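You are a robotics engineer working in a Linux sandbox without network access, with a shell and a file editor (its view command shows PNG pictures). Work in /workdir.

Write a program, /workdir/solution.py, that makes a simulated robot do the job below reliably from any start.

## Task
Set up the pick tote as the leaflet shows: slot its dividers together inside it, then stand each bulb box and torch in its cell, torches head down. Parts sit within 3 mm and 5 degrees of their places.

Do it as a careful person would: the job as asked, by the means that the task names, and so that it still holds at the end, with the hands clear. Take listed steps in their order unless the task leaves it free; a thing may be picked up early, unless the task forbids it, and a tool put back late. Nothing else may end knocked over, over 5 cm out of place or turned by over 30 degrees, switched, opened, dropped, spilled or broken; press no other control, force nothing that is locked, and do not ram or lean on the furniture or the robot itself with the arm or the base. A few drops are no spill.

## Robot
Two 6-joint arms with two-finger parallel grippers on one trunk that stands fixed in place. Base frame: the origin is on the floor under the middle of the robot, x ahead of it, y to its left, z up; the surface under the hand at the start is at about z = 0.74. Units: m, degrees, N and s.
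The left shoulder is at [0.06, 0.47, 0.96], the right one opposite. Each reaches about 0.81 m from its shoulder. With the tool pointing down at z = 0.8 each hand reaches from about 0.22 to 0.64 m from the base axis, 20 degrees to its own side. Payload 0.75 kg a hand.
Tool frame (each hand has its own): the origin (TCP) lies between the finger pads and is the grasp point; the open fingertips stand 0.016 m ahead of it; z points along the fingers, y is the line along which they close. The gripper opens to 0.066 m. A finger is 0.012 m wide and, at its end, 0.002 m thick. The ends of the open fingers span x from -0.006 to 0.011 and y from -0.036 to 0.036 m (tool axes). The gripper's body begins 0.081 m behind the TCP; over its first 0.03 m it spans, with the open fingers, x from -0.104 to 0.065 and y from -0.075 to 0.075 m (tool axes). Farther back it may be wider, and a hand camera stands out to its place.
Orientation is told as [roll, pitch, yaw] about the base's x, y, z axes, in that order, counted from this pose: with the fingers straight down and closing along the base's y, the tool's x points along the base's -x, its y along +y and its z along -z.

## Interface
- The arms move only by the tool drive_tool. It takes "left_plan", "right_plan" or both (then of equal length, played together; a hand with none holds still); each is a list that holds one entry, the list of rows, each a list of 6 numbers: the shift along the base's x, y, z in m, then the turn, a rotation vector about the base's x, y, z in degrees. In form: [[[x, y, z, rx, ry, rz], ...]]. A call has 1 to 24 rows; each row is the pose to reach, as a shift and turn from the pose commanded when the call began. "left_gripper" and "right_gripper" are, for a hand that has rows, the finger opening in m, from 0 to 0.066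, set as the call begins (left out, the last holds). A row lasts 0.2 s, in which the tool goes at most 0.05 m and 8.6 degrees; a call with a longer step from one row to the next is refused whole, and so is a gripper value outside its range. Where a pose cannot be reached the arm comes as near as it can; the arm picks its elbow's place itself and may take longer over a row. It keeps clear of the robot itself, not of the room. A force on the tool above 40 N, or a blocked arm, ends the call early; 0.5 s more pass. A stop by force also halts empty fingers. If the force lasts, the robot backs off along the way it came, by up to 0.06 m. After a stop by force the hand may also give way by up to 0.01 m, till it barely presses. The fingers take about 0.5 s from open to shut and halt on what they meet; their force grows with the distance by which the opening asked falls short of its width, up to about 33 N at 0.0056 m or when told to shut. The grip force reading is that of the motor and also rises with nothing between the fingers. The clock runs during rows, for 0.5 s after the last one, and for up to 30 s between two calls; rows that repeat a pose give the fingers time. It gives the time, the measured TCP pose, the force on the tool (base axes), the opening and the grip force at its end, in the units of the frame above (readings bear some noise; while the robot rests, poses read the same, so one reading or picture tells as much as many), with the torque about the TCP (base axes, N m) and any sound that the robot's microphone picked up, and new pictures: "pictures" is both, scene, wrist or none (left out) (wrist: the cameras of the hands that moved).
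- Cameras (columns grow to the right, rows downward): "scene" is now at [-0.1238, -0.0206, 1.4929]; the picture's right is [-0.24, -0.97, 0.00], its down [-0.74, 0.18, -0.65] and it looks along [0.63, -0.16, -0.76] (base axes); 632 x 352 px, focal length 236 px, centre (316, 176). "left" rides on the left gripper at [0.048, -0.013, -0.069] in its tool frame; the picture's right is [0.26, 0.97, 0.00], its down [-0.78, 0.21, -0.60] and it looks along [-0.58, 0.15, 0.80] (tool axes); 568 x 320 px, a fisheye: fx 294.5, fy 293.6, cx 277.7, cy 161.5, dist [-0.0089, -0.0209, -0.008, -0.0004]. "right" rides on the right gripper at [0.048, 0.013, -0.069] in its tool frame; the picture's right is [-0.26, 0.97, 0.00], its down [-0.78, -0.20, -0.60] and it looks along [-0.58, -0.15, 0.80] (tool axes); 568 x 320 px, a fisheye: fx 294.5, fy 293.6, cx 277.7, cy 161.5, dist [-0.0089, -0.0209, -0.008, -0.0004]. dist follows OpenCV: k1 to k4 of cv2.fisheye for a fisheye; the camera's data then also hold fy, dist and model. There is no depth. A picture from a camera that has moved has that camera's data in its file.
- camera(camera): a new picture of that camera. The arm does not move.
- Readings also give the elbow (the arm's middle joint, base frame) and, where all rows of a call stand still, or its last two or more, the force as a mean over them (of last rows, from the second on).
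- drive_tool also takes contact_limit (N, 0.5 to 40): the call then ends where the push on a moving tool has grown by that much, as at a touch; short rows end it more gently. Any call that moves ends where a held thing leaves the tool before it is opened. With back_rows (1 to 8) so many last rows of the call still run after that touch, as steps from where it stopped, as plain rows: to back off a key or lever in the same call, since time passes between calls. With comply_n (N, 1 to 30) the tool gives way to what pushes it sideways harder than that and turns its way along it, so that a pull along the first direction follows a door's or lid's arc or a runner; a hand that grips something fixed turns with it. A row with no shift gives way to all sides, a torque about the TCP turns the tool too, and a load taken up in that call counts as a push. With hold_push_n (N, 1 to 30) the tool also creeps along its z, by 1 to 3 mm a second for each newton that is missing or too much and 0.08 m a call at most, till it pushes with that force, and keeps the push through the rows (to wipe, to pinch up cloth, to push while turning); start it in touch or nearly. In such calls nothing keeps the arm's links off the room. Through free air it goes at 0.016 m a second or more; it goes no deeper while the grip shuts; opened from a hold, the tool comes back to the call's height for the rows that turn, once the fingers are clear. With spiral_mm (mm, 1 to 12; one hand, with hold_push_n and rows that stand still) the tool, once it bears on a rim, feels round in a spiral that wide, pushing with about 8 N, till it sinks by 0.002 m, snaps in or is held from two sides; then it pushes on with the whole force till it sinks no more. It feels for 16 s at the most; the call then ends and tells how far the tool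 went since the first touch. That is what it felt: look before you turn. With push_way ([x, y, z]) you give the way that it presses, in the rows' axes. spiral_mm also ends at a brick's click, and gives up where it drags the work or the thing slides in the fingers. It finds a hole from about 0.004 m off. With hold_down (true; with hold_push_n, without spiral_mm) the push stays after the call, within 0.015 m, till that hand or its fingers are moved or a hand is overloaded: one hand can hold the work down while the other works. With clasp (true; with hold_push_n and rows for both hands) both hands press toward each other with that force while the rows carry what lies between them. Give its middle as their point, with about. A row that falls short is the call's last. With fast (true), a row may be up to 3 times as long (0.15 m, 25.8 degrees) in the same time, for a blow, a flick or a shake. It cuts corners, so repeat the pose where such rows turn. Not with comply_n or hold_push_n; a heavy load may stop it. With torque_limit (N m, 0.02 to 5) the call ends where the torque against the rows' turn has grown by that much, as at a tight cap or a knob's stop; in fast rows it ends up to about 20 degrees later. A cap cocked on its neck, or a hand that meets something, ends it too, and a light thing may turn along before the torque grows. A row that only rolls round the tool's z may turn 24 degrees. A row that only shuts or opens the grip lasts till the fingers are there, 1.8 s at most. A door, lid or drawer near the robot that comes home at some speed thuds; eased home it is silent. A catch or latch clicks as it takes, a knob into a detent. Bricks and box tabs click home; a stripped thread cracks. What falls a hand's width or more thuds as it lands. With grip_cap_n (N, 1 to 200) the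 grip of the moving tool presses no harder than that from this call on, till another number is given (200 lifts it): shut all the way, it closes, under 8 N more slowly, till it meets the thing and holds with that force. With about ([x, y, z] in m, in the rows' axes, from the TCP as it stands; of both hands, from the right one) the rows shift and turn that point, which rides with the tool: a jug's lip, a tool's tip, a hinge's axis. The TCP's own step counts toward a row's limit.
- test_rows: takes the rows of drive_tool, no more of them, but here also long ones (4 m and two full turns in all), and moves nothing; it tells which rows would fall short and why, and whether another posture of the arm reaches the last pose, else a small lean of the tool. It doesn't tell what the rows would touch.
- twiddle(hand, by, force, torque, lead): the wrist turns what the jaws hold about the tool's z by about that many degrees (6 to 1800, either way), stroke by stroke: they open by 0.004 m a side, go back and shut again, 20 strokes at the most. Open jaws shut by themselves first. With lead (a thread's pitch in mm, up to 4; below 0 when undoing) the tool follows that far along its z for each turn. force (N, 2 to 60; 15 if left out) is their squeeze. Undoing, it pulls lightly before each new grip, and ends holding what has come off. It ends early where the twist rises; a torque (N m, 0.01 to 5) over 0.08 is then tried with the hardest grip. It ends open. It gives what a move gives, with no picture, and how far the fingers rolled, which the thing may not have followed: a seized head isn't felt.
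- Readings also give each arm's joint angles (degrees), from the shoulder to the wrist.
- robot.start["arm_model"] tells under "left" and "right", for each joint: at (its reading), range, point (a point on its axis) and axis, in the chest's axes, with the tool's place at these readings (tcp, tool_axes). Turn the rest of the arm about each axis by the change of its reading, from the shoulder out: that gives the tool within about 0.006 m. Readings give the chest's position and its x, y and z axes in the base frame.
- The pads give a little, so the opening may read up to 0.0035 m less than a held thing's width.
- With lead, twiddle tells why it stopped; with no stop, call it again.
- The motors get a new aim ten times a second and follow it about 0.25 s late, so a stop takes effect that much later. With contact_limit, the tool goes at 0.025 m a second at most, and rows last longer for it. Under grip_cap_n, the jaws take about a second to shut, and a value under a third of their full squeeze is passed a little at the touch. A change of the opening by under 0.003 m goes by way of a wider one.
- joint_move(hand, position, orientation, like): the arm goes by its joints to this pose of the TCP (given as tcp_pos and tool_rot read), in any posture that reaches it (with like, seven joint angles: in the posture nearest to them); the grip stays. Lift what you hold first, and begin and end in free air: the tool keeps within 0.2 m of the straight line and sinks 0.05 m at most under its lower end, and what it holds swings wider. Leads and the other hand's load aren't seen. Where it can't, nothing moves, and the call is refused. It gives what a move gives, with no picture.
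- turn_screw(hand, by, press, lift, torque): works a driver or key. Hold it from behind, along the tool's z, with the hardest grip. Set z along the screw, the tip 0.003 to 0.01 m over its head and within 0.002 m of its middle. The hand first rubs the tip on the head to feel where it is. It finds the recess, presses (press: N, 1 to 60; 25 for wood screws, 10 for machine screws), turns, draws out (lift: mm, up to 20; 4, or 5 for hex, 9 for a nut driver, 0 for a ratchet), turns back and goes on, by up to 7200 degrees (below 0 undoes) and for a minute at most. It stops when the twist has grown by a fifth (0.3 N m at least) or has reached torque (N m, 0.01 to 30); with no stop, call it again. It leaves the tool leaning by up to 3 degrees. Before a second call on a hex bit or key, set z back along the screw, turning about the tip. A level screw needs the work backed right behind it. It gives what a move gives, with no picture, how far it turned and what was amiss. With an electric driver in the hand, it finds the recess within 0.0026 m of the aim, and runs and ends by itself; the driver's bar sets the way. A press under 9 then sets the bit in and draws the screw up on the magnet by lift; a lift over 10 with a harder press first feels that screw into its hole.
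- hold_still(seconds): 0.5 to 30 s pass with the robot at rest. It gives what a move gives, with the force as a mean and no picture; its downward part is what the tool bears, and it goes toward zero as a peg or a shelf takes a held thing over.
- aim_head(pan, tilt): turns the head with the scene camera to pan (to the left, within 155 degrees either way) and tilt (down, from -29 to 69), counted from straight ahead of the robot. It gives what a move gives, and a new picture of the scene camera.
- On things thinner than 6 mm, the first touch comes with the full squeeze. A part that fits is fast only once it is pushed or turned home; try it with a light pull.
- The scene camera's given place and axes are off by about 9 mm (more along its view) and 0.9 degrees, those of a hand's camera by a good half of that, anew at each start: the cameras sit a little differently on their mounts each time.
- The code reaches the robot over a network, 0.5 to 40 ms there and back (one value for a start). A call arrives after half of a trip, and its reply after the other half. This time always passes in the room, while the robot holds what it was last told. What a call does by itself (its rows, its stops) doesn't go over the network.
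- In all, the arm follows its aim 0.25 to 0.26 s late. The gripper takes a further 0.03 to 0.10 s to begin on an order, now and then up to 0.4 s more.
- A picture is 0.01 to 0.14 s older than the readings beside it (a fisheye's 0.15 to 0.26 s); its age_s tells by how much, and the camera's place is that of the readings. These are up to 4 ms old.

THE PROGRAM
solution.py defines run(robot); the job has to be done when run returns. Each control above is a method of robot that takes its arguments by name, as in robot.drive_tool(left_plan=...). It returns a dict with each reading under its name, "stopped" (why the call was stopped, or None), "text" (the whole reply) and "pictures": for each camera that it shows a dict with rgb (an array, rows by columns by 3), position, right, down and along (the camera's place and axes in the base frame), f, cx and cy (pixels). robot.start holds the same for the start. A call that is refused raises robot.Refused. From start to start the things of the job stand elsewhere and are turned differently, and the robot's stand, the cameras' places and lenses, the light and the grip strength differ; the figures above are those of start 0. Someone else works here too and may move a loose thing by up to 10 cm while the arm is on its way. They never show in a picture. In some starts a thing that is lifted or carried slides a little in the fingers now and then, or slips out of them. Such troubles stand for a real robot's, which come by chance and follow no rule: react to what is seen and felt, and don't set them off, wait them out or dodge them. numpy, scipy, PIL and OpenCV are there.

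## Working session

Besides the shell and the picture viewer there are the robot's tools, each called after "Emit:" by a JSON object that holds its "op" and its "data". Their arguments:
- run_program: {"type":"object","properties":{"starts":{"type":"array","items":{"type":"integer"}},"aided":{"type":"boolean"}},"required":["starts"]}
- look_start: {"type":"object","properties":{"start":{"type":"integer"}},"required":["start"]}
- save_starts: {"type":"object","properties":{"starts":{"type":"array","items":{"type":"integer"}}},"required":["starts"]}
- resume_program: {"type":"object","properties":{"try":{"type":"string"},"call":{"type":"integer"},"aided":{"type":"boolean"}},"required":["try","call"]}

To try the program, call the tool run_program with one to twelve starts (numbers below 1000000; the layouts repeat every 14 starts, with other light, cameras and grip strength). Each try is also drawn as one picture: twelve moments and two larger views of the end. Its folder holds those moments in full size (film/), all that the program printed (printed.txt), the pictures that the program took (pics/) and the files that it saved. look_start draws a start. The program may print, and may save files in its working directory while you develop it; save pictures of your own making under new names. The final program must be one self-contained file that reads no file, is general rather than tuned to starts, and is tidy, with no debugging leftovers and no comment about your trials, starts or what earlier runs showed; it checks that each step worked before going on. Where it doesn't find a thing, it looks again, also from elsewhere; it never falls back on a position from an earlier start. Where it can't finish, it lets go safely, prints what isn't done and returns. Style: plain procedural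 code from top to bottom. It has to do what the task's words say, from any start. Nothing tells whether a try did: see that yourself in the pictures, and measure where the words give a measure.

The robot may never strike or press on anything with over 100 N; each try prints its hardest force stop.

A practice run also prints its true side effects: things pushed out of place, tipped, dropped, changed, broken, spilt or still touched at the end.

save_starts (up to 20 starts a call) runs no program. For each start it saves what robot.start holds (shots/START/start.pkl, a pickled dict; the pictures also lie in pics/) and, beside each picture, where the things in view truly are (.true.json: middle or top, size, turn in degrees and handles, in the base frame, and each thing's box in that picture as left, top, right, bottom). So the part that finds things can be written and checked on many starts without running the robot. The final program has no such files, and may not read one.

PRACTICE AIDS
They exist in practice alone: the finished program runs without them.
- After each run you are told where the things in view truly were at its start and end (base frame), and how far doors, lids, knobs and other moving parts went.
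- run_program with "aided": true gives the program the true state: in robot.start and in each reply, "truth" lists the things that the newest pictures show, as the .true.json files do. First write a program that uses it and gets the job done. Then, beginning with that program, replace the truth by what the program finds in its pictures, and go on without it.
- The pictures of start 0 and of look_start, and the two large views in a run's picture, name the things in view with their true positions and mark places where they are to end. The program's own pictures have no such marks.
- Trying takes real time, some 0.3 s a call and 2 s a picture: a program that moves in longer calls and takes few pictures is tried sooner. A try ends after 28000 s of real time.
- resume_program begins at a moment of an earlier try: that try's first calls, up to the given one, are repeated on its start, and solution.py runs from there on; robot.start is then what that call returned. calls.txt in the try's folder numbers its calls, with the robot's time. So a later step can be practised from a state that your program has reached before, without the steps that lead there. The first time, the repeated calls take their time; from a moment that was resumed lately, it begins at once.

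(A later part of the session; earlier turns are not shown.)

Emit:
{"op": "run_program", "data": {"starts": [17,18,20,21,22,23,24,25,12], "aided": true}}

```text
start 17: the program ran to its end; ended at 1861 s after 1115 calls; force stops 0; side effects: none; picture: runs/016_start17/film.png
truly, at the start (base frame, m): long divider middle [0.343, -0.03, 0.774], turned -90.0 degrees; short divider middle [0.383, 0.175, 0.774], turned -90.0 degrees; short divider middle [0.458, 0.175, 0.774], turned -90.0 degrees; short divider middle [0.533, 0.175, 0.774], turned -90.0 degrees; candle bulb box middle [0.49, -0.247, 0.796], turned -95.0 degrees; candle bulb box middle [0.63, 0.101, 0.787], turned 147.0 degrees; oven bulb box middle [0.507, 0.331, 0.796], turned 50.0 degrees; fridge bulb box middle [0.635, -0.13, 0.767], turned 85.0 degrees; red pocket torch middle [0.38, -0.304, 0.805], turned -121.0 degrees; green pocket torch middle [0.697, -0.33, 0.757], turned 83.0 degrees; green pocket torch middle [0.404, -0.396, 0.805], turned -59.0 degrees; red pocket torch middle [0.476, -0.524, 0.757], turned -178.0 degrees; pick tote middle [0.465, -0.03, 0.777], turned -90.0 degrees; tote kit board middle [0.443, -0.03, 0.751], turned -90.0 degrees; shipping label middle [0.543, 0.515, 0.815], turned -90.0 degrees; label feeder middle [0.569, 0.515, 0.777], turned -90.0 degrees
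truly, at the end (base frame, m): long divider middle [0.471, -0.058, 0.778], turned -92.0 degrees; short divider middle [0.471, -0.058, 0.778], turned -2.0 degrees; short divider middle [0.473, -0.001, 0.778], turned -2.0 degrees; short divider middle [0.469, -0.115, 0.778], turned 178.0 degrees; candle bulb box middle [0.502, 0.027, 0.8], turned 89.0 degrees; candle bulb box middle [0.5, -0.031, 0.8], turned -92.0 degrees; oven bulb box middle [0.498, -0.088, 0.8], turned -91.0 degrees; fridge bulb box middle [0.497, -0.145, 0.8], turned -2.0 degrees; red pocket torch middle [0.441, -0.144, 0.809], turned 174.0 degrees; green pocket torch middle [0.444, -0.028, 0.809], turned 154.0 degrees; green pocket torch middle [0.441, -0.086, 0.809], turned -84.0 degrees; red pocket torch middle [0.444, 0.028, 0.809], turned -80.0 degrees; shipping label middle [0.543, 0.515, 0.815], turned -90.0 degrees; label feeder middle [0.569, 0.515, 0.777], turned -90.0 degrees

start 18: the program ran to its end; ended at 1063 s after 656 calls; force stops 0; side effects: none; picture: runs/016_start18/film.png
truly, at the start (base frame, m): long divider middle [0.343, -0.03, 0.774], turned -90.0 degrees; short divider middle [0.383, 0.175, 0.774], turned -90.0 degrees; short divider middle [0.458, 0.175, 0.774], turned -90.0 degrees; short divider middle [0.533, 0.175, 0.774], turned -90.0 degrees; candle bulb box middle [0.538, -0.381, 0.796], turned -173.0 degrees; candle bulb box middle [0.396, 0.291, 0.796], turned -23.0 degrees; oven bulb box middle [0.635, 0.069, 0.761], turned 136.0 degrees; fridge bulb box middle [0.556, -0.311, 0.796], turned 76.0 degrees; red pocket torch middle [0.634, -0.156, 0.796], turned 178.0 degrees; green pocket torch middle [0.58, -0.035, 0.805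], turned 75.0 degrees; green pocket torch middle [0.434, -0.49, 0.796], turned -85.0 degrees; red pocket torch middle [0.469, -0.355, 0.805], turned 16.0 degrees; pick tote middle [0.465, -0.03, 0.777], turned -90.0 degrees; tote kit board middle [0.443, -0.03, 0.751], turned -90.0 degrees
truly, at the end (base frame, m): long divider middle [0.464, -0.021, 0.778], turned -87.0 degrees; short divider middle [0.46, 0.036, 0.778], turned -177.0 degrees; short divider middle [0.46, -0.078, 0.809], turned -180.0 degrees; short divider middle [0.464, -0.021, 0.778], turned 3.0 degrees; candle bulb box middle [0.538, -0.381, 0.796], turned -173.0 degrees; candle bulb box middle [0.396, 0.291, 0.796], turned -23.0 degrees; oven bulb box middle [0.635, 0.069, 0.761], turned 136.0 degrees; fridge bulb box middle [0.556, -0.311, 0.796], turned 76.0 degrees; red pocket torch middle [0.634, -0.156, 0.796], turned 178.0 degrees; green pocket torch middle [0.58, -0.035, 0.805], turned 75.0 degrees; green pocket torch middle [0.434, -0.49, 0.796], turned -85.0 degrees; red pocket torch middle [0.469, -0.355, 0.805], turned 16.0 degrees; shipping label middle [0.543, 0.515, 0.815], turned -90.0 degrees; label feeder middle [0.569, 0.515, 0.777], turned -90.0 degrees

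start 20: the program ran to its end; ended at 1174 s after 631 calls; force stops 0; side effects: none; picture: runs/016_start20/film.png
truly, at the start (base frame, m): long divider middle [0.343, -0.18, 0.774], turned -90.0 degrees; short divider middle [0.383, 0.025, 0.774], turned -90.0 degrees; short divider middle [0.458, 0.025, 0.774], turned -90.0 degrees; short divider middle [0.533, 0.025, 0.774], turned -90.0 degrees; candle bulb box middle [0.311, -0.358, 0.796], turned 59.0 degrees; candle bulb box middle [0.648, 0.054, 0.761], turned 117.0 degrees; oven bulb box middle [0.39, 0.176, 0.796], turned -67.0 degrees; fridge bulb box middle [0.43, -0.631, 0.787], turned -27.0 degrees; red pocket torch middle [0.51, -0.555, 0.805], turned -112.0 degrees; green pocket torch middle [0.575, -0.262, 0.805], turned -11.0 degrees; green pocket torch middle [0.531, -0.465, 0.805], turned 136.0 degrees; red pocket torch middle [0.692, -0.522, 0.757], turned 80.0 degrees; pick tote middle [0.465, -0.18, 0.777], turned -90.0 degrees; tote kit board middle [0.443, -0.18, 0.751], turned -90.0 degrees; tote leaflet middle [0.772, -0.194, 0.873], turned -80.0 degrees; shipping label middle [0.543, 0.365, 0.815], turned -90.0 degrees
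truly, at the end (base frame, m): long divider middle [0.468, -0.18, 0.778], turned -90.0 degrees; short divider middle [0.468, -0.237, 0.778], turned 0.0 degrees; short divider middle [0.468, -0.123, 0.778], turned 180.0 degrees; short divider middle [0.468, -0.18, 0.778], turned 180.0 degrees; candle bulb box middle [0.497, -0.153, 0.8], turned -90.0 degrees; candle bulb box middle [0.648, 0.058, 0.761], turned 116.0 degrees; oven bulb box middle [0.495, -0.209, 0.8], turned 0.0 degrees; fridge bulb box middle [0.496, -0.265, 0.8], turned -90.0 degrees; red pocket torch middle [0.44, -0.095, 0.809], turned 43.0 degrees; green pocket torch middle [0.439, -0.209, 0.809], turned 4.0 degrees; green pocket torch middle [0.44, -0.152, 0.809], turned 167.0 degrees; red pocket torch middle [0.439, -0.266, 0.809], turned -120.0 degrees; shipping label middle [0.543, 0.365, 0.815], turned -90.0 degrees

start 21: the program ran to its end; ended at 1255 s after 702 calls; force stops 0; side effects: none; picture: runs/016_start21/film.png
truly, at the start (base frame, m): long divider middle [0.293, -0.13, 0.774], turned -90.0 degrees; short divider middle [0.333, 0.075, 0.774], turned -90.0 degrees; short divider middle [0.408, 0.075, 0.774], turned -90.0 degrees; short divider middle [0.483, 0.075, 0.774], turned -90.0 degrees; candle bulb box middle [0.59, -0.179, 0.761], turned -97.0 degrees; candle bulb box middle [0.303, 0.24, 0.796], turned -101.0 degrees; oven bulb box middle [0.395, 0.356, 0.761], turned -16.0 degrees; fridge bulb box middle [0.293, -0.427, 0.796], turned -23.0 degrees; red pocket torch middle [0.509, -0.624, 0.757], turned -5.0 degrees; green pocket torch middle [0.604, -0.127, 0.772], turned -77.0 degrees; green pocket torch middle [0.326, -0.343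, 0.805], turned 69.0 degrees; red pocket torch middle [0.589, -0.469, 0.796], turned -37.0 degrees; pick tote middle [0.415, -0.13, 0.777], turned -90.0 degrees; tote kit board middle [0.393, -0.13, 0.751], turned -90.0 degrees; shipping label middle [0.493, 0.415, 0.815], turned -90.0 degrees; label feeder middle [0.519, 0.415, 0.777], turned -90.0 degrees
truly, at the end (base frame, m): long divider middle [0.418, -0.13, 0.778], turned -90.0 degrees; short divider middle [0.418, -0.073, 0.778], turned 180.0 degrees; short divider middle [0.418, -0.13, 0.778], turned -180.0 degrees; short divider middle [0.418, -0.187, 0.778], turned 0.0 degrees; candle bulb box middle [0.447, -0.103, 0.8], turned -90.0 degrees; candle bulb box middle [0.447, -0.045, 0.8], turned -90.0 degrees; oven bulb box middle [0.448, -0.158, 0.8], turned -90.0 degrees; fridge bulb box middle [0.446, -0.215, 0.8], turned 0.0 degrees; red pocket torch middle [0.391, -0.216, 0.809], turned 96.0 degrees; green pocket torch middle [0.391, -0.103, 0.809], turned -93.0 degrees; green pocket torch middle [0.39, -0.158, 0.809], turned 39.0 degrees; red pocket torch middle [0.39, -0.044, 0.809], turned 49.0 degrees; shipping label middle [0.493, 0.415, 0.815], turned -90.0 degrees; label feeder middle [0.519, 0.415, 0.777], turned -90.0 degrees

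start 22: the program ran to its end; ended at 1085 s after 628 calls; force stops 0; side effects: none; picture: runs/016_start22/film.png
truly, at the start (base frame, m): long divider middle [0.343, -0.03, 0.774], turned -90.0 degrees; short divider middle [0.383, 0.175, 0.774], turned -90.0 degrees; short divider middle [0.458, 0.175, 0.774], turned -90.0 degrees; short divider middle [0.533, 0.175, 0.774], turned -90.0 degrees; candle bulb box middle [0.337, -0.36, 0.796], turned -5.0 degrees; candle bulb box middle [0.618, 0.333, 0.792], turned 32.0 degrees; oven bulb box middle [0.522, 0.339, 0.796], turned -167.0 degrees; fridge bulb box middle [0.432, -0.197, 0.796], turned 17.0 degrees; red pocket torch middle [0.579, -0.11, 0.805], turned -56.0 degrees; green pocket torch middle [0.617, -0.206, 0.796], turned -36.0 degrees; green pocket torch middle [0.528, -0.215, 0.805], turned 14.0 degrees; red pocket torch middle [0.689, -0.395, 0.757], turned 96.0 degrees; pick tote middle [0.465, -0.03, 0.777], turned -90.0 degrees; folded teal t-shirt middle [0.47, -0.902, 0.771], turned -89.0 degrees; tote kit board middle [0.443, -0.03, 0.751], turned -90.0 degrees; folded teal t-shirt middle [0.473, -0.898, 0.75], turned -91.0 degrees
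truly, at the end (base frame, m): long divider middle [0.469, -0.031, 0.778], turned -90.0 degrees; short divider middle [0.469, 0.025, 0.778], turned 0.0 degrees; short divider middle [0.469, -0.031, 0.778], turned 0.0 degrees; short divider middle [0.469, -0.088, 0.778], turned 180.0 degrees; candle bulb box middle [0.497, -0.003, 0.8], turned 179.0 degrees; candle bulb box middle [0.498, 0.053, 0.8], turned -90.0 degrees; oven bulb box middle [0.499, -0.058, 0.8], turned 89.0 degrees; fridge bulb box middle [0.496, -0.118, 0.8], turned -1.0 degrees; red pocket torch middle [0.439, -0.118, 0.809], turned -112.0 degrees; green pocket torch middle [0.441, -0.003, 0.809], turned -16.0 degrees; green pocket torch middle [0.441, -0.06, 0.809], turned 34.0 degrees; red pocket torch middle [0.442, 0.054, 0.809], turned 60.0 degrees; shipping label middle [0.543, 0.515, 0.815], turned -90.0 degrees; label feeder middle [0.569, 0.515, 0.777], turned -90.0 degrees

start 23: the program ran to its end; ended at 741 s after 460 calls; force stops 0; side effects: none; picture: runs/016_start23/film.png
truly, at the start (base frame, m): long divider middle [0.293, -0.13, 0.774], turned -90.0 degrees; short divider middle [0.333, 0.075, 0.774], turned -90.0 degrees; short divider middle [0.408, 0.075, 0.774], turned -90.0 degrees; short divider middle [0.483, 0.075, 0.774], turned -90.0 degrees; candle bulb box middle [0.6, -0.556, 0.761], turned 145.0 degrees; candle bulb box middle [0.29, 0.142, 0.796], turned -74.0 degrees; oven bulb box middle [0.384, 0.187, 0.796], turned 178.0 degrees; fridge bulb box middle [0.626, -0.444, 0.761], turned -15.0 degrees; red pocket torch middle [0.401, -0.357, 0.805], turned 91.0 degrees; green pocket torch middle [0.566, -0.193, 0.796],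 turned 39.0 degrees; green pocket torch middle [0.277, -0.474, 0.805], turned -130.0 degrees; red pocket torch middle [0.576, -0.352, 0.796], turned -66.0 degrees; pick tote middle [0.415, -0.13, 0.777], turned -90.0 degrees; tote kit board middle [0.393, -0.13, 0.751], turned -90.0 degrees; tote leaflet middle [0.739, -0.196, 0.873], turned -96.0 degrees
truly, at the end (base frame, m): long divider middle [0.42, -0.129, 0.778], turned -90.0 degrees; short divider middle [0.333, 0.075, 0.774], turned -90.0 degrees; short divider middle [0.424, -0.128, 0.808], turned -177.0 degrees; short divider middle [0.293, -0.131, 0.774], turned -90.0 degrees; candle bulb box middle [0.6, -0.556, 0.761], turned 145.0 degrees; candle bulb box middle [0.29, 0.142, 0.796], turned -74.0 degrees; oven bulb box middle [0.384, 0.187, 0.796], turned 178.0 degrees; fridge bulb box middle [0.626, -0.444, 0.761], turned -15.0 degrees; red pocket torch middle [0.401, -0.357, 0.805], turned 91.0 degrees; green pocket torch middle [0.566, -0.193, 0.796], turned 39.0 degrees; green pocket torch middle [0.277, -0.474, 0.805], turned -130.0 degrees; red pocket torch middle [0.576, -0.352, 0.796], turned -66.0 degrees; shipping label middle [0.493, 0.415, 0.815], turned -90.0 degrees; label feeder middle [0.519, 0.415, 0.777], turned -90.0 degrees

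start 24: the program ran to its end; ended at 1060 s after 590 calls; force stops 0; side effects: none; picture: runs/016_start24/film.png
truly, at the start (base frame, m): long divider middle [0.343, 0.02, 0.774], turned -90.0 degrees; short divider middle [0.383, 0.225, 0.774], turned -90.0 degrees; short divider middle [0.458, 0.225, 0.774], turned -90.0 degrees; short divider middle [0.533, 0.225, 0.774], turned -90.0 degrees; candle bulb box middle [0.575, 0.096, 0.796], turned 60.0 degrees; candle bulb box middle [0.308, 0.182, 0.796], turned -4.0 degrees; oven bulb box middle [0.324, 0.31, 0.796], turned 150.0 degrees; fridge bulb box middle [0.422, -0.149, 0.796], turned 177.0 degrees; red pocket torch middle [0.353, -0.239, 0.805], turned -30.0 degrees; green pocket torch middle [0.626, -0.079, 0.796], turned -88.0 degrees; green pocket torch middle [0.69, -0.347, 0.757], turned 85.0 degrees; red pocket torch middle [0.497, -0.169, 0.805], turned 8.0 degrees; pick tote middle [0.465, 0.02, 0.777], turned -90.0 degrees; tote kit board middle [0.443, 0.02, 0.751], turned -90.0 degrees
truly, at the end (base frame, m): long divider middle [0.469, 0.019, 0.778], turned -90.0 degrees; short divider middle [0.469, 0.076, 0.778], turned 0.0 degrees; short divider middle [0.469, 0.019, 0.778], turned 0.0 degrees; short divider middle [0.469, -0.038, 0.778], turned 0.0 degrees; candle bulb box middle [0.498, 0.048, 0.8], turned 0.0 degrees; candle bulb box middle [0.497, 0.105, 0.8], turned 1.0 degrees; oven bulb box middle [0.497, -0.009, 0.8], turned 180.0 degrees; fridge bulb box middle [0.498, -0.066, 0.8], turned 1.0 degrees; red pocket torch middle [0.441, 0.104, 0.809], turned -91.0 degrees; green pocket torch middle [0.439, 0.048, 0.809], turned -136.0 degrees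; green pocket torch middle [0.441, -0.007, 0.809], turned 135.0 degrees; red pocket torch middle [0.44, -0.066, 0.809], turned 31.0 degrees; shipping label middle [0.543, 0.565, 0.815], turned -90.0 degrees

start 25: the program ran to its end; ended at 1075 s after 600 calls; force stops 4, the hardest at 53 N; side effects: none; picture: runs/016_start25/film.png
truly, at the start (base frame, m): long divider middle [0.293, -0.03, 0.774], turned -90.0 degrees; short divider middle [0.333, 0.175, 0.774], turned -90.0 degrees; short divider middle [0.408, 0.175, 0.774], turned -90.0 degrees; short divider middle [0.483, 0.175, 0.774], turned -90.0 degrees; candle bulb box middle [0.423, -0.388, 0.796], turned -94.0 degrees; candle bulb box middle [0.531, 0.133, 0.796], turned -50.0 degrees; oven bulb box middle [0.586, 0.049, 0.784], turned -1.0 degrees; fridge bulb box middle [0.593, -0.085, 0.79], turned -68.0 degrees; red pocket torch middle [0.413, -0.247, 0.805], turned 165.0 degrees; green pocket torch middle [0.489, -0.407, 0.805], turned 160.0 degrees; green pocket torch middle [0.58, -0.211, 0.796], turned 20.0 degrees; red pocket torch middle [0.298, -0.406, 0.805], turned -66.0 degrees; pick tote middle [0.416, -0.03, 0.777], turned -90.0 degrees; tote kit board middle [0.393, -0.03, 0.751], turned -90.0 degrees; tote leaflet middle [0.708, 0.102, 0.873], turned -92.0 degrees
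truly, at the end (base frame, m): long divider middle [0.418, -0.03, 0.778], turned 90.0 degrees; short divider middle [0.419, -0.087, 0.778], turned -180.0 degrees; short divider middle [0.418, 0.027, 0.778], turned 0.0 degrees; short divider middle [0.418, -0.03, 0.778], turned 0.0 degrees; candle bulb box middle [0.447, -0.003, 0.8], turned -90.0 degrees; candle bulb box middle [0.445, 0.056, 0.8], turned 0.0 degrees; oven bulb box middle [0.446, -0.06, 0.8], turned -91.0 degrees; fridge bulb box middle [0.447, -0.115, 0.8], turned -90.0 degrees; red pocket torch middle [0.391, 0.055, 0.809], turned 125.0 degrees; green pocket torch middle [0.389, -0.059, 0.809], turned 142.0 degrees; green pocket torch middle [0.391, -0.002, 0.809], turned -9.0 degrees; red pocket torch middle [0.39, -0.115, 0.809], turned 103.0 degrees; shipping label middle [0.493, 0.515, 0.815], turned -90.0 degrees; label feeder middle [0.519, 0.515, 0.777], turned -90.0 degrees

start 12: the program ran to its end; ended at 1139 s after 652 calls; force stops 0; side effects: none; picture: runs/016_start12/film.png
truly, at the start (base frame, m): long divider middle [0.393, 0.07, 0.774], turned -90.0 degrees; short divider middle [0.433, 0.275, 0.774], turned -90.0 degrees; short divider middle [0.508, 0.275, 0.774], turned -90.0 degrees; short divider middle [0.583, 0.275, 0.774], turned -90.0 degrees; candle bulb box middle [0.633, -0.087, 0.796], turned 99.0 degrees; candle bulb box middle [0.583, 0.372, 0.796], turned -1.0 degrees; oven bulb box middle [0.67, 0.17, 0.787], turned 3.0 degrees; fridge bulb box middle [0.674, 0.032, 0.791], turned -59.0 degrees; red pocket torch middle [0.5, -0.236, 0.805], turned 108.0 degrees; green pocket torch middle [0.371, -0.101, 0.805], turned 103.0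 degrees; green pocket torch middle [0.619, -0.196, 0.805], turned -101.0 degrees; red pocket torch middle [0.431, -0.437, 0.757], turned 171.0 degrees; shipping label middle [0.593, 0.615, 0.815], turned -90.0 degrees; pick tote middle [0.515, 0.07, 0.777], turned -90.0 degrees; label feeder middle [0.619, 0.615, 0.777], turned -90.0 degrees; tote kit board middle [0.493, 0.07, 0.751], turned -90.0 degrees
truly, at the end (base frame, m): long divider middle [0.518, 0.068, 0.778], turned -90.0 degrees; short divider middle [0.518, 0.012, 0.778], turned 0.0 degrees; short divider middle [0.518, 0.126, 0.778], turned 0.0 degrees; short divider middle [0.518, 0.069, 0.778], turned 0.0 degrees; candle bulb box middle [0.548, 0.154, 0.8], turned 89.0 degrees; candle bulb box middle [0.548, 0.098, 0.8], turned 0.0 degrees; oven bulb box middle [0.545, 0.041, 0.8], turned -89.0 degrees; fridge bulb box middle [0.546, -0.017, 0.8], turned -180.0 degrees; red pocket torch middle [0.491, 0.154, 0.809], turned 36.0 degrees; green pocket torch middle [0.488, 0.096, 0.809], turned 171.0 degrees; green pocket torch middle [0.49, 0.041, 0.809], turned -154.0 degrees; red pocket torch middle [0.49, -0.016, 0.809], turned 64.0 degrees; shipping label middle [0.593, 0.615, 0.815], turned -90.0 degrees
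```

```bash
cd /workdir; grep -n "PLAN\|DONE\|put:\|STOP" runs/016_start23/dbg.txt | cut -c1-120 | head -30; n=$(grep -n "PLAN" runs/016_start23/dbg.txt | sed -n 3p | cut -d: -f1); tail -n +$n runs/016_start23/dbg.txt | grep -v "settle\|anchor.*True" | cut -c1-120 | head -70
```

```text
34:PLAN long divider [ 0.29 -0.13  0.75] lean 0 right cost 0.0 tilt 0 slant 0.00 None
88:DONE None True misfit 0.12
89:PLAN short divider [0.48 0.08 0.75] lean 0 left cost 2.1 tilt 16 slant -0.00 None
143:DONE None False misfit 9.00
144:PLAN short divider [0.41 0.08 0.75] lean 0 right cost 0.4 tilt 24 slant 0.00 None
318:  put: it doesn't go in
319:DONE it doesn't go in False misfit 9.00
321:PLAN short divider [0.33 0.08 0.75] lean 0 right cost 0.1 tilt 7 slant -0.00 None
325:DONE something was moved False misfit 9.00
327:PLAN short divider [0.33 0.08 0.75] lean 0 right cost 0.1 tilt 16 slant 0.00 None
331:DONE something was moved False misfit 9.00
333:PLAN short divider [0.33 0.08 0.75] lean 0 right cost 0.1 tilt 16 slant -0.00 None
337:DONE something was moved False misfit 9.00
339:PLAN short divider [0.33 0.08 0.75] lean 0 right cost 0.1 tilt 16 slant -0.00 None
343:DONE something was moved False misfit 9.00
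345:PLAN short divider [0.33 0.08 0.75] lean 0 right cost 0.1 tilt 16 slant 0.00 None
349:DONE something was moved False misfit 9.00
351:PLAN short divider [0.33 0.08 0.75] lean 0 right cost 0.1 tilt 7 slant 0.00 None
355:DONE something was moved False misfit 9.00
357:PLAN short divider [0.33 0.08 0.75] lean 0 right cost 0.2 tilt 7 slant -0.00 None
361:DONE something was moved False misfit 9.00
363:PLAN short divider [0.33 0.08 0.75] lean 0 right cost 0.3 tilt 7 slant 0.00 None
367:DONE something was moved False misfit 9.00
369:PLAN short divider [0.33 0.08 0.75] lean 0 right cost 0.3 tilt 24 slant 0.00 None
373:DONE something was moved False misfit 9.00
375:PLAN short divider [0.33 0.08 0.75] lean 0 right cost 0.3 tilt 24 slant 0.00 None
379:DONE something was moved False misfit 9.00
381:PLAN short divider [0.33 0.08 0.75] lean 0 right cost 0.7 tilt 0 slant 0.00 None
385:DONE something was moved False misfit 9.00
387:PLAN short divider [0.33 0.08 0.75] lean 0 right cost 0.7 tilt 24 slant -0.00 None
PLAN short divider [0.41 0.08 0.75] lean 0 right cost 0.4 tilt 24 slant 0.00 None
  look 17 right t=251 [ 50.  41.  57.  16.  66. -50.] w 0.0659
   tote 0/0 [ 0.1  0.5  0.  -0.   0.  -0. ]
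      track white 67/68 [-0.  0.  0.  0.  0. -0.]
      track white 66/68 [ 0.   0.2  0.1  0.   0.1 -0. ]
  look 18 right t=255 [ 50.  45.  64.  18.  55. -54.] w 0.0230
   tote 113/145 [ 0.5  0.4  0.   0.  -0.   0. ]
      track white 145/147 [-0.   0.1  0.  -0.   0.   0. ]
      track white 145/147 [ 0.   0.3  0.2  0.  -0.   0. ]
   gripped 0.002 19.5 [-0.7  1.   0.4  0.1  0.  -0.2]
  look 19 right t=267 [ 51.  47.  38.  14.  78. -44.] w 0.0020
      track white 11/25 [ 0.  0.  0.  0. -0. -0.]
      track white 13/23 [ 0.  -0.5  0.2 -0.8 -0.1 -0. ]
      track white 13/22 [ 0.  -0.5  0.2 -0.8 -0.1 -0. ]
      track white 10/24 [ 0.2 -0.   0.1 -0.  -0.2 -0.1]
      track white 11/23 [ 0.1 -0.1  0.1 -0.1 -0.1 -0. ]
      track white 10/24 [ 0.2 -0.   0.1 -0.  -0.2 -0.1]
   tote 0/0 [ 0.5  0.4  0.   0.  -0.   0. ]
  look 20 right t=273 [ 54.  16.  92. -24.  60.  59.] w 0.0020
      track white 78/88 [ 0.1  0.1 -0.1  0.1 -0.1 -0.1]
      track white 84/92 [ 0.7  0.2  0.7  0.3 -0.8 -0.2]
      track white 83/92 [ 0.7  0.2  0.7  0.3 -0.8 -0.2]
   tote 233/254 [ 0.6  0.4  0.  -0.  -0.   0.1]
  look 21 right t=278 [ 54.  24. 101. -31.  45.  69.] w 0.0020
      track white 95/101 [ 0.1  0.   0.1  0.  -0.1 -0.1]
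      track white 95/99 [ 0.8  0.1  0.9  0.1 -1.  -0. ]
   tote 392/521 [ 0.6  0.4 -0.  -0.  -0.   0. ]
    steer [ 0.1 -0.1 -1.2 -0.2 -0.  -0.1] 0.5
  look 22 right t=281 [ 54.  25. 102. -32.  43.  70.] w 0.0020
      track white 54/90 [ 0.1 -0.1  0.2 -0.1 -0.  -0.1]
      track white 67/89 [ 1.1 -0.5  1.5 -0.2 -1.4 -0.5]
      track white 66/86 [ 1.3 -0.5  1.4 -0.3 -1.7 -0.5]
   anchor right blur 2.7 [(182, 579)] [ 0.32 -0.   -1.   -0.02 -0.08  0.01] False
   tote 144/512 [ 2.5  0.   0.1 -0.   0.  -0.2]
    lowered 0.04 [ 0.7 -0.1  1.9 -0.3 -1.8 -0.5] [-3.6, -0.2, 5.6]
  look 23 right t=286 [ 53.  29. 102. -33.  39.  71.] w 0.0020
      track white 21/64 [ 0. -0.  0. -0. -0. -0.]
      track white 20/62 [ 0.1 -0.2 -0.1 -0.2 -0.1 -0.2]
      track white 20/63 [ 0.  -0.2  0.1 -0.2 -0.  -0.1]
      track white 22/62 [ 0.1 -0.2 -0.1 -0.2 -0.1 -0.2]
      track white 22/62 [ 0.1 -0.2 -0.1 -0.2 -0.1 -0.2]
      track white 22/62 [ 0.1 -0.2 -0.1 -0.2 -0.1 -0.2]
   anchor right blur 2.7 [(190, 589)] [-0.79 -0.65 -0.38 -0.09  0.06  0.03] False
   tote 212/547 [ 1.4  0.7 -0.  -0.   0.   1. ]
    lowered 0.0035 [ 4.9  1.3 11.5  0.3 -1.2 -0.2] [-3.7, -3.6, 16.2]
  look 24 right t=291 [ 53.  24. 101. -27.  46.  65.] w 0.0020
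      track white 34/106 [-0.   0.   0.   0.   0.1  0. ]
      track white 43/104 [ 0.1  0.1  0.3  0.3 -0.1 -0.5]
      track white 47/101 [ 1.4  0.1  1.6  0.4 -1.5 -0.6]
      track white 47/102 [ 1.4  0.1  1.6  0.4 -1.5 -0.6]
      track white 49/102 [ 1.4  0.1  1.6  0.4 -1.5 -0.6]
      track white 41/104 [ 0.5  0.1  0.   0.3 -0.6 -0.5]
   tote 391/510 [ 0.8  0.3 -0.1 -0.   0.  -0. ]
    steer [-2.1 -1.1  0.6 -0.1 -1.1 -0.4] 3.4
  look 25 right t=294 [ 53.  25.  99. -26.  47.  63.] w 0.0020
      track white 40/102 [ 0.  0. -0.  0. -0. -0.]
      track white 44/101 [ 0.6 -0.   0.2  0.1 -0.9 -0.1]
      track white 44/101 [ 0.6 -0.   0.2  0.1 -0.9 -0.1]
      track white 41/99 [ 0.2  0.1  0.7  0.2 -0.3 -0.1]
      track white 45/100 [ 0.6 -0.   0.2  0.1 -0.9 -0.2]
      track white 44/100 [ 0.6 -0.   0.2  0.1 -0.9 -0.1]
   tote 394/561 [ 0.8  0.4  0.  -0.   0.   0. ]
    steer [ 1.4  0.1  0.2 -0.4 -1.1 -0.2] 1.5
  look 26 right t=299 [ 52.  25.  98. -24.  47.  61.] w 0.0020
      track white 44/99 [ 0. -0.  0.  0. -0. -0.]
      track white 47/100 [ 0.5 -0.   0.6  0.1 -0.8 -0.1]
      track white 47/100 [ 0.5 -0.   0.6  0.1 -0.8 -0.1]
      track white 46/100 [ 0.5 -0.   0.6  0.1 -0.8 -0.1]
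      track white 43/100 [ 0.4 -0.   0.5  0.1 -0.7 -0.1]
      track white 46/100 [ 0.5 -0.   0.6  0.1 -0.8 -0.1]
```

```bash
cd /workdir; ls; wc -l m/*.py
```

```text
_lib.py
build.py
cal.pkl
calib1.py
calib10.py
calib2.py
calib3.py
calib4.py
calib5.py
calib6.py
calib7.py
calib8.py
calib9.py
colours.pkl
dbg.py
dev.py
e1.py
e2.py
ed.py
geom.json
lg.sh
m
m_015
mont.py
pics
poses0.pkl
poses10.pkl
poses5.pkl
poses8.pkl
runs
shots
solution.py
src
st.py
start0
t1.py
t10.py
t11.py
t12.py
t13.py
t14.py
t15.py
t16.py
t17.py
t18.py
t19.py
t2.py
t20.py
t21.py
t22.py
t23.py
t3.py
t4.py
t5.py
t6.py
t7.py
t8.py
t9.py
t_div.py
t_hy.py
t_list.py
t_rd.py
t_sv.py
view
x1.py
x2.py
x3.py
    81 m/a_base.py
   208 m/b_shapes.py
    97 m/c_arm.py
   245 m/d_vision.py
    84 m/e_room.py
   196 m/f_motion.py
   194 m/g_survey.py
   155 m/h_items.py
   188 m/i_plan.py
   300 m/j_handle.py
   205 m/k_task.py
  1953 total
```

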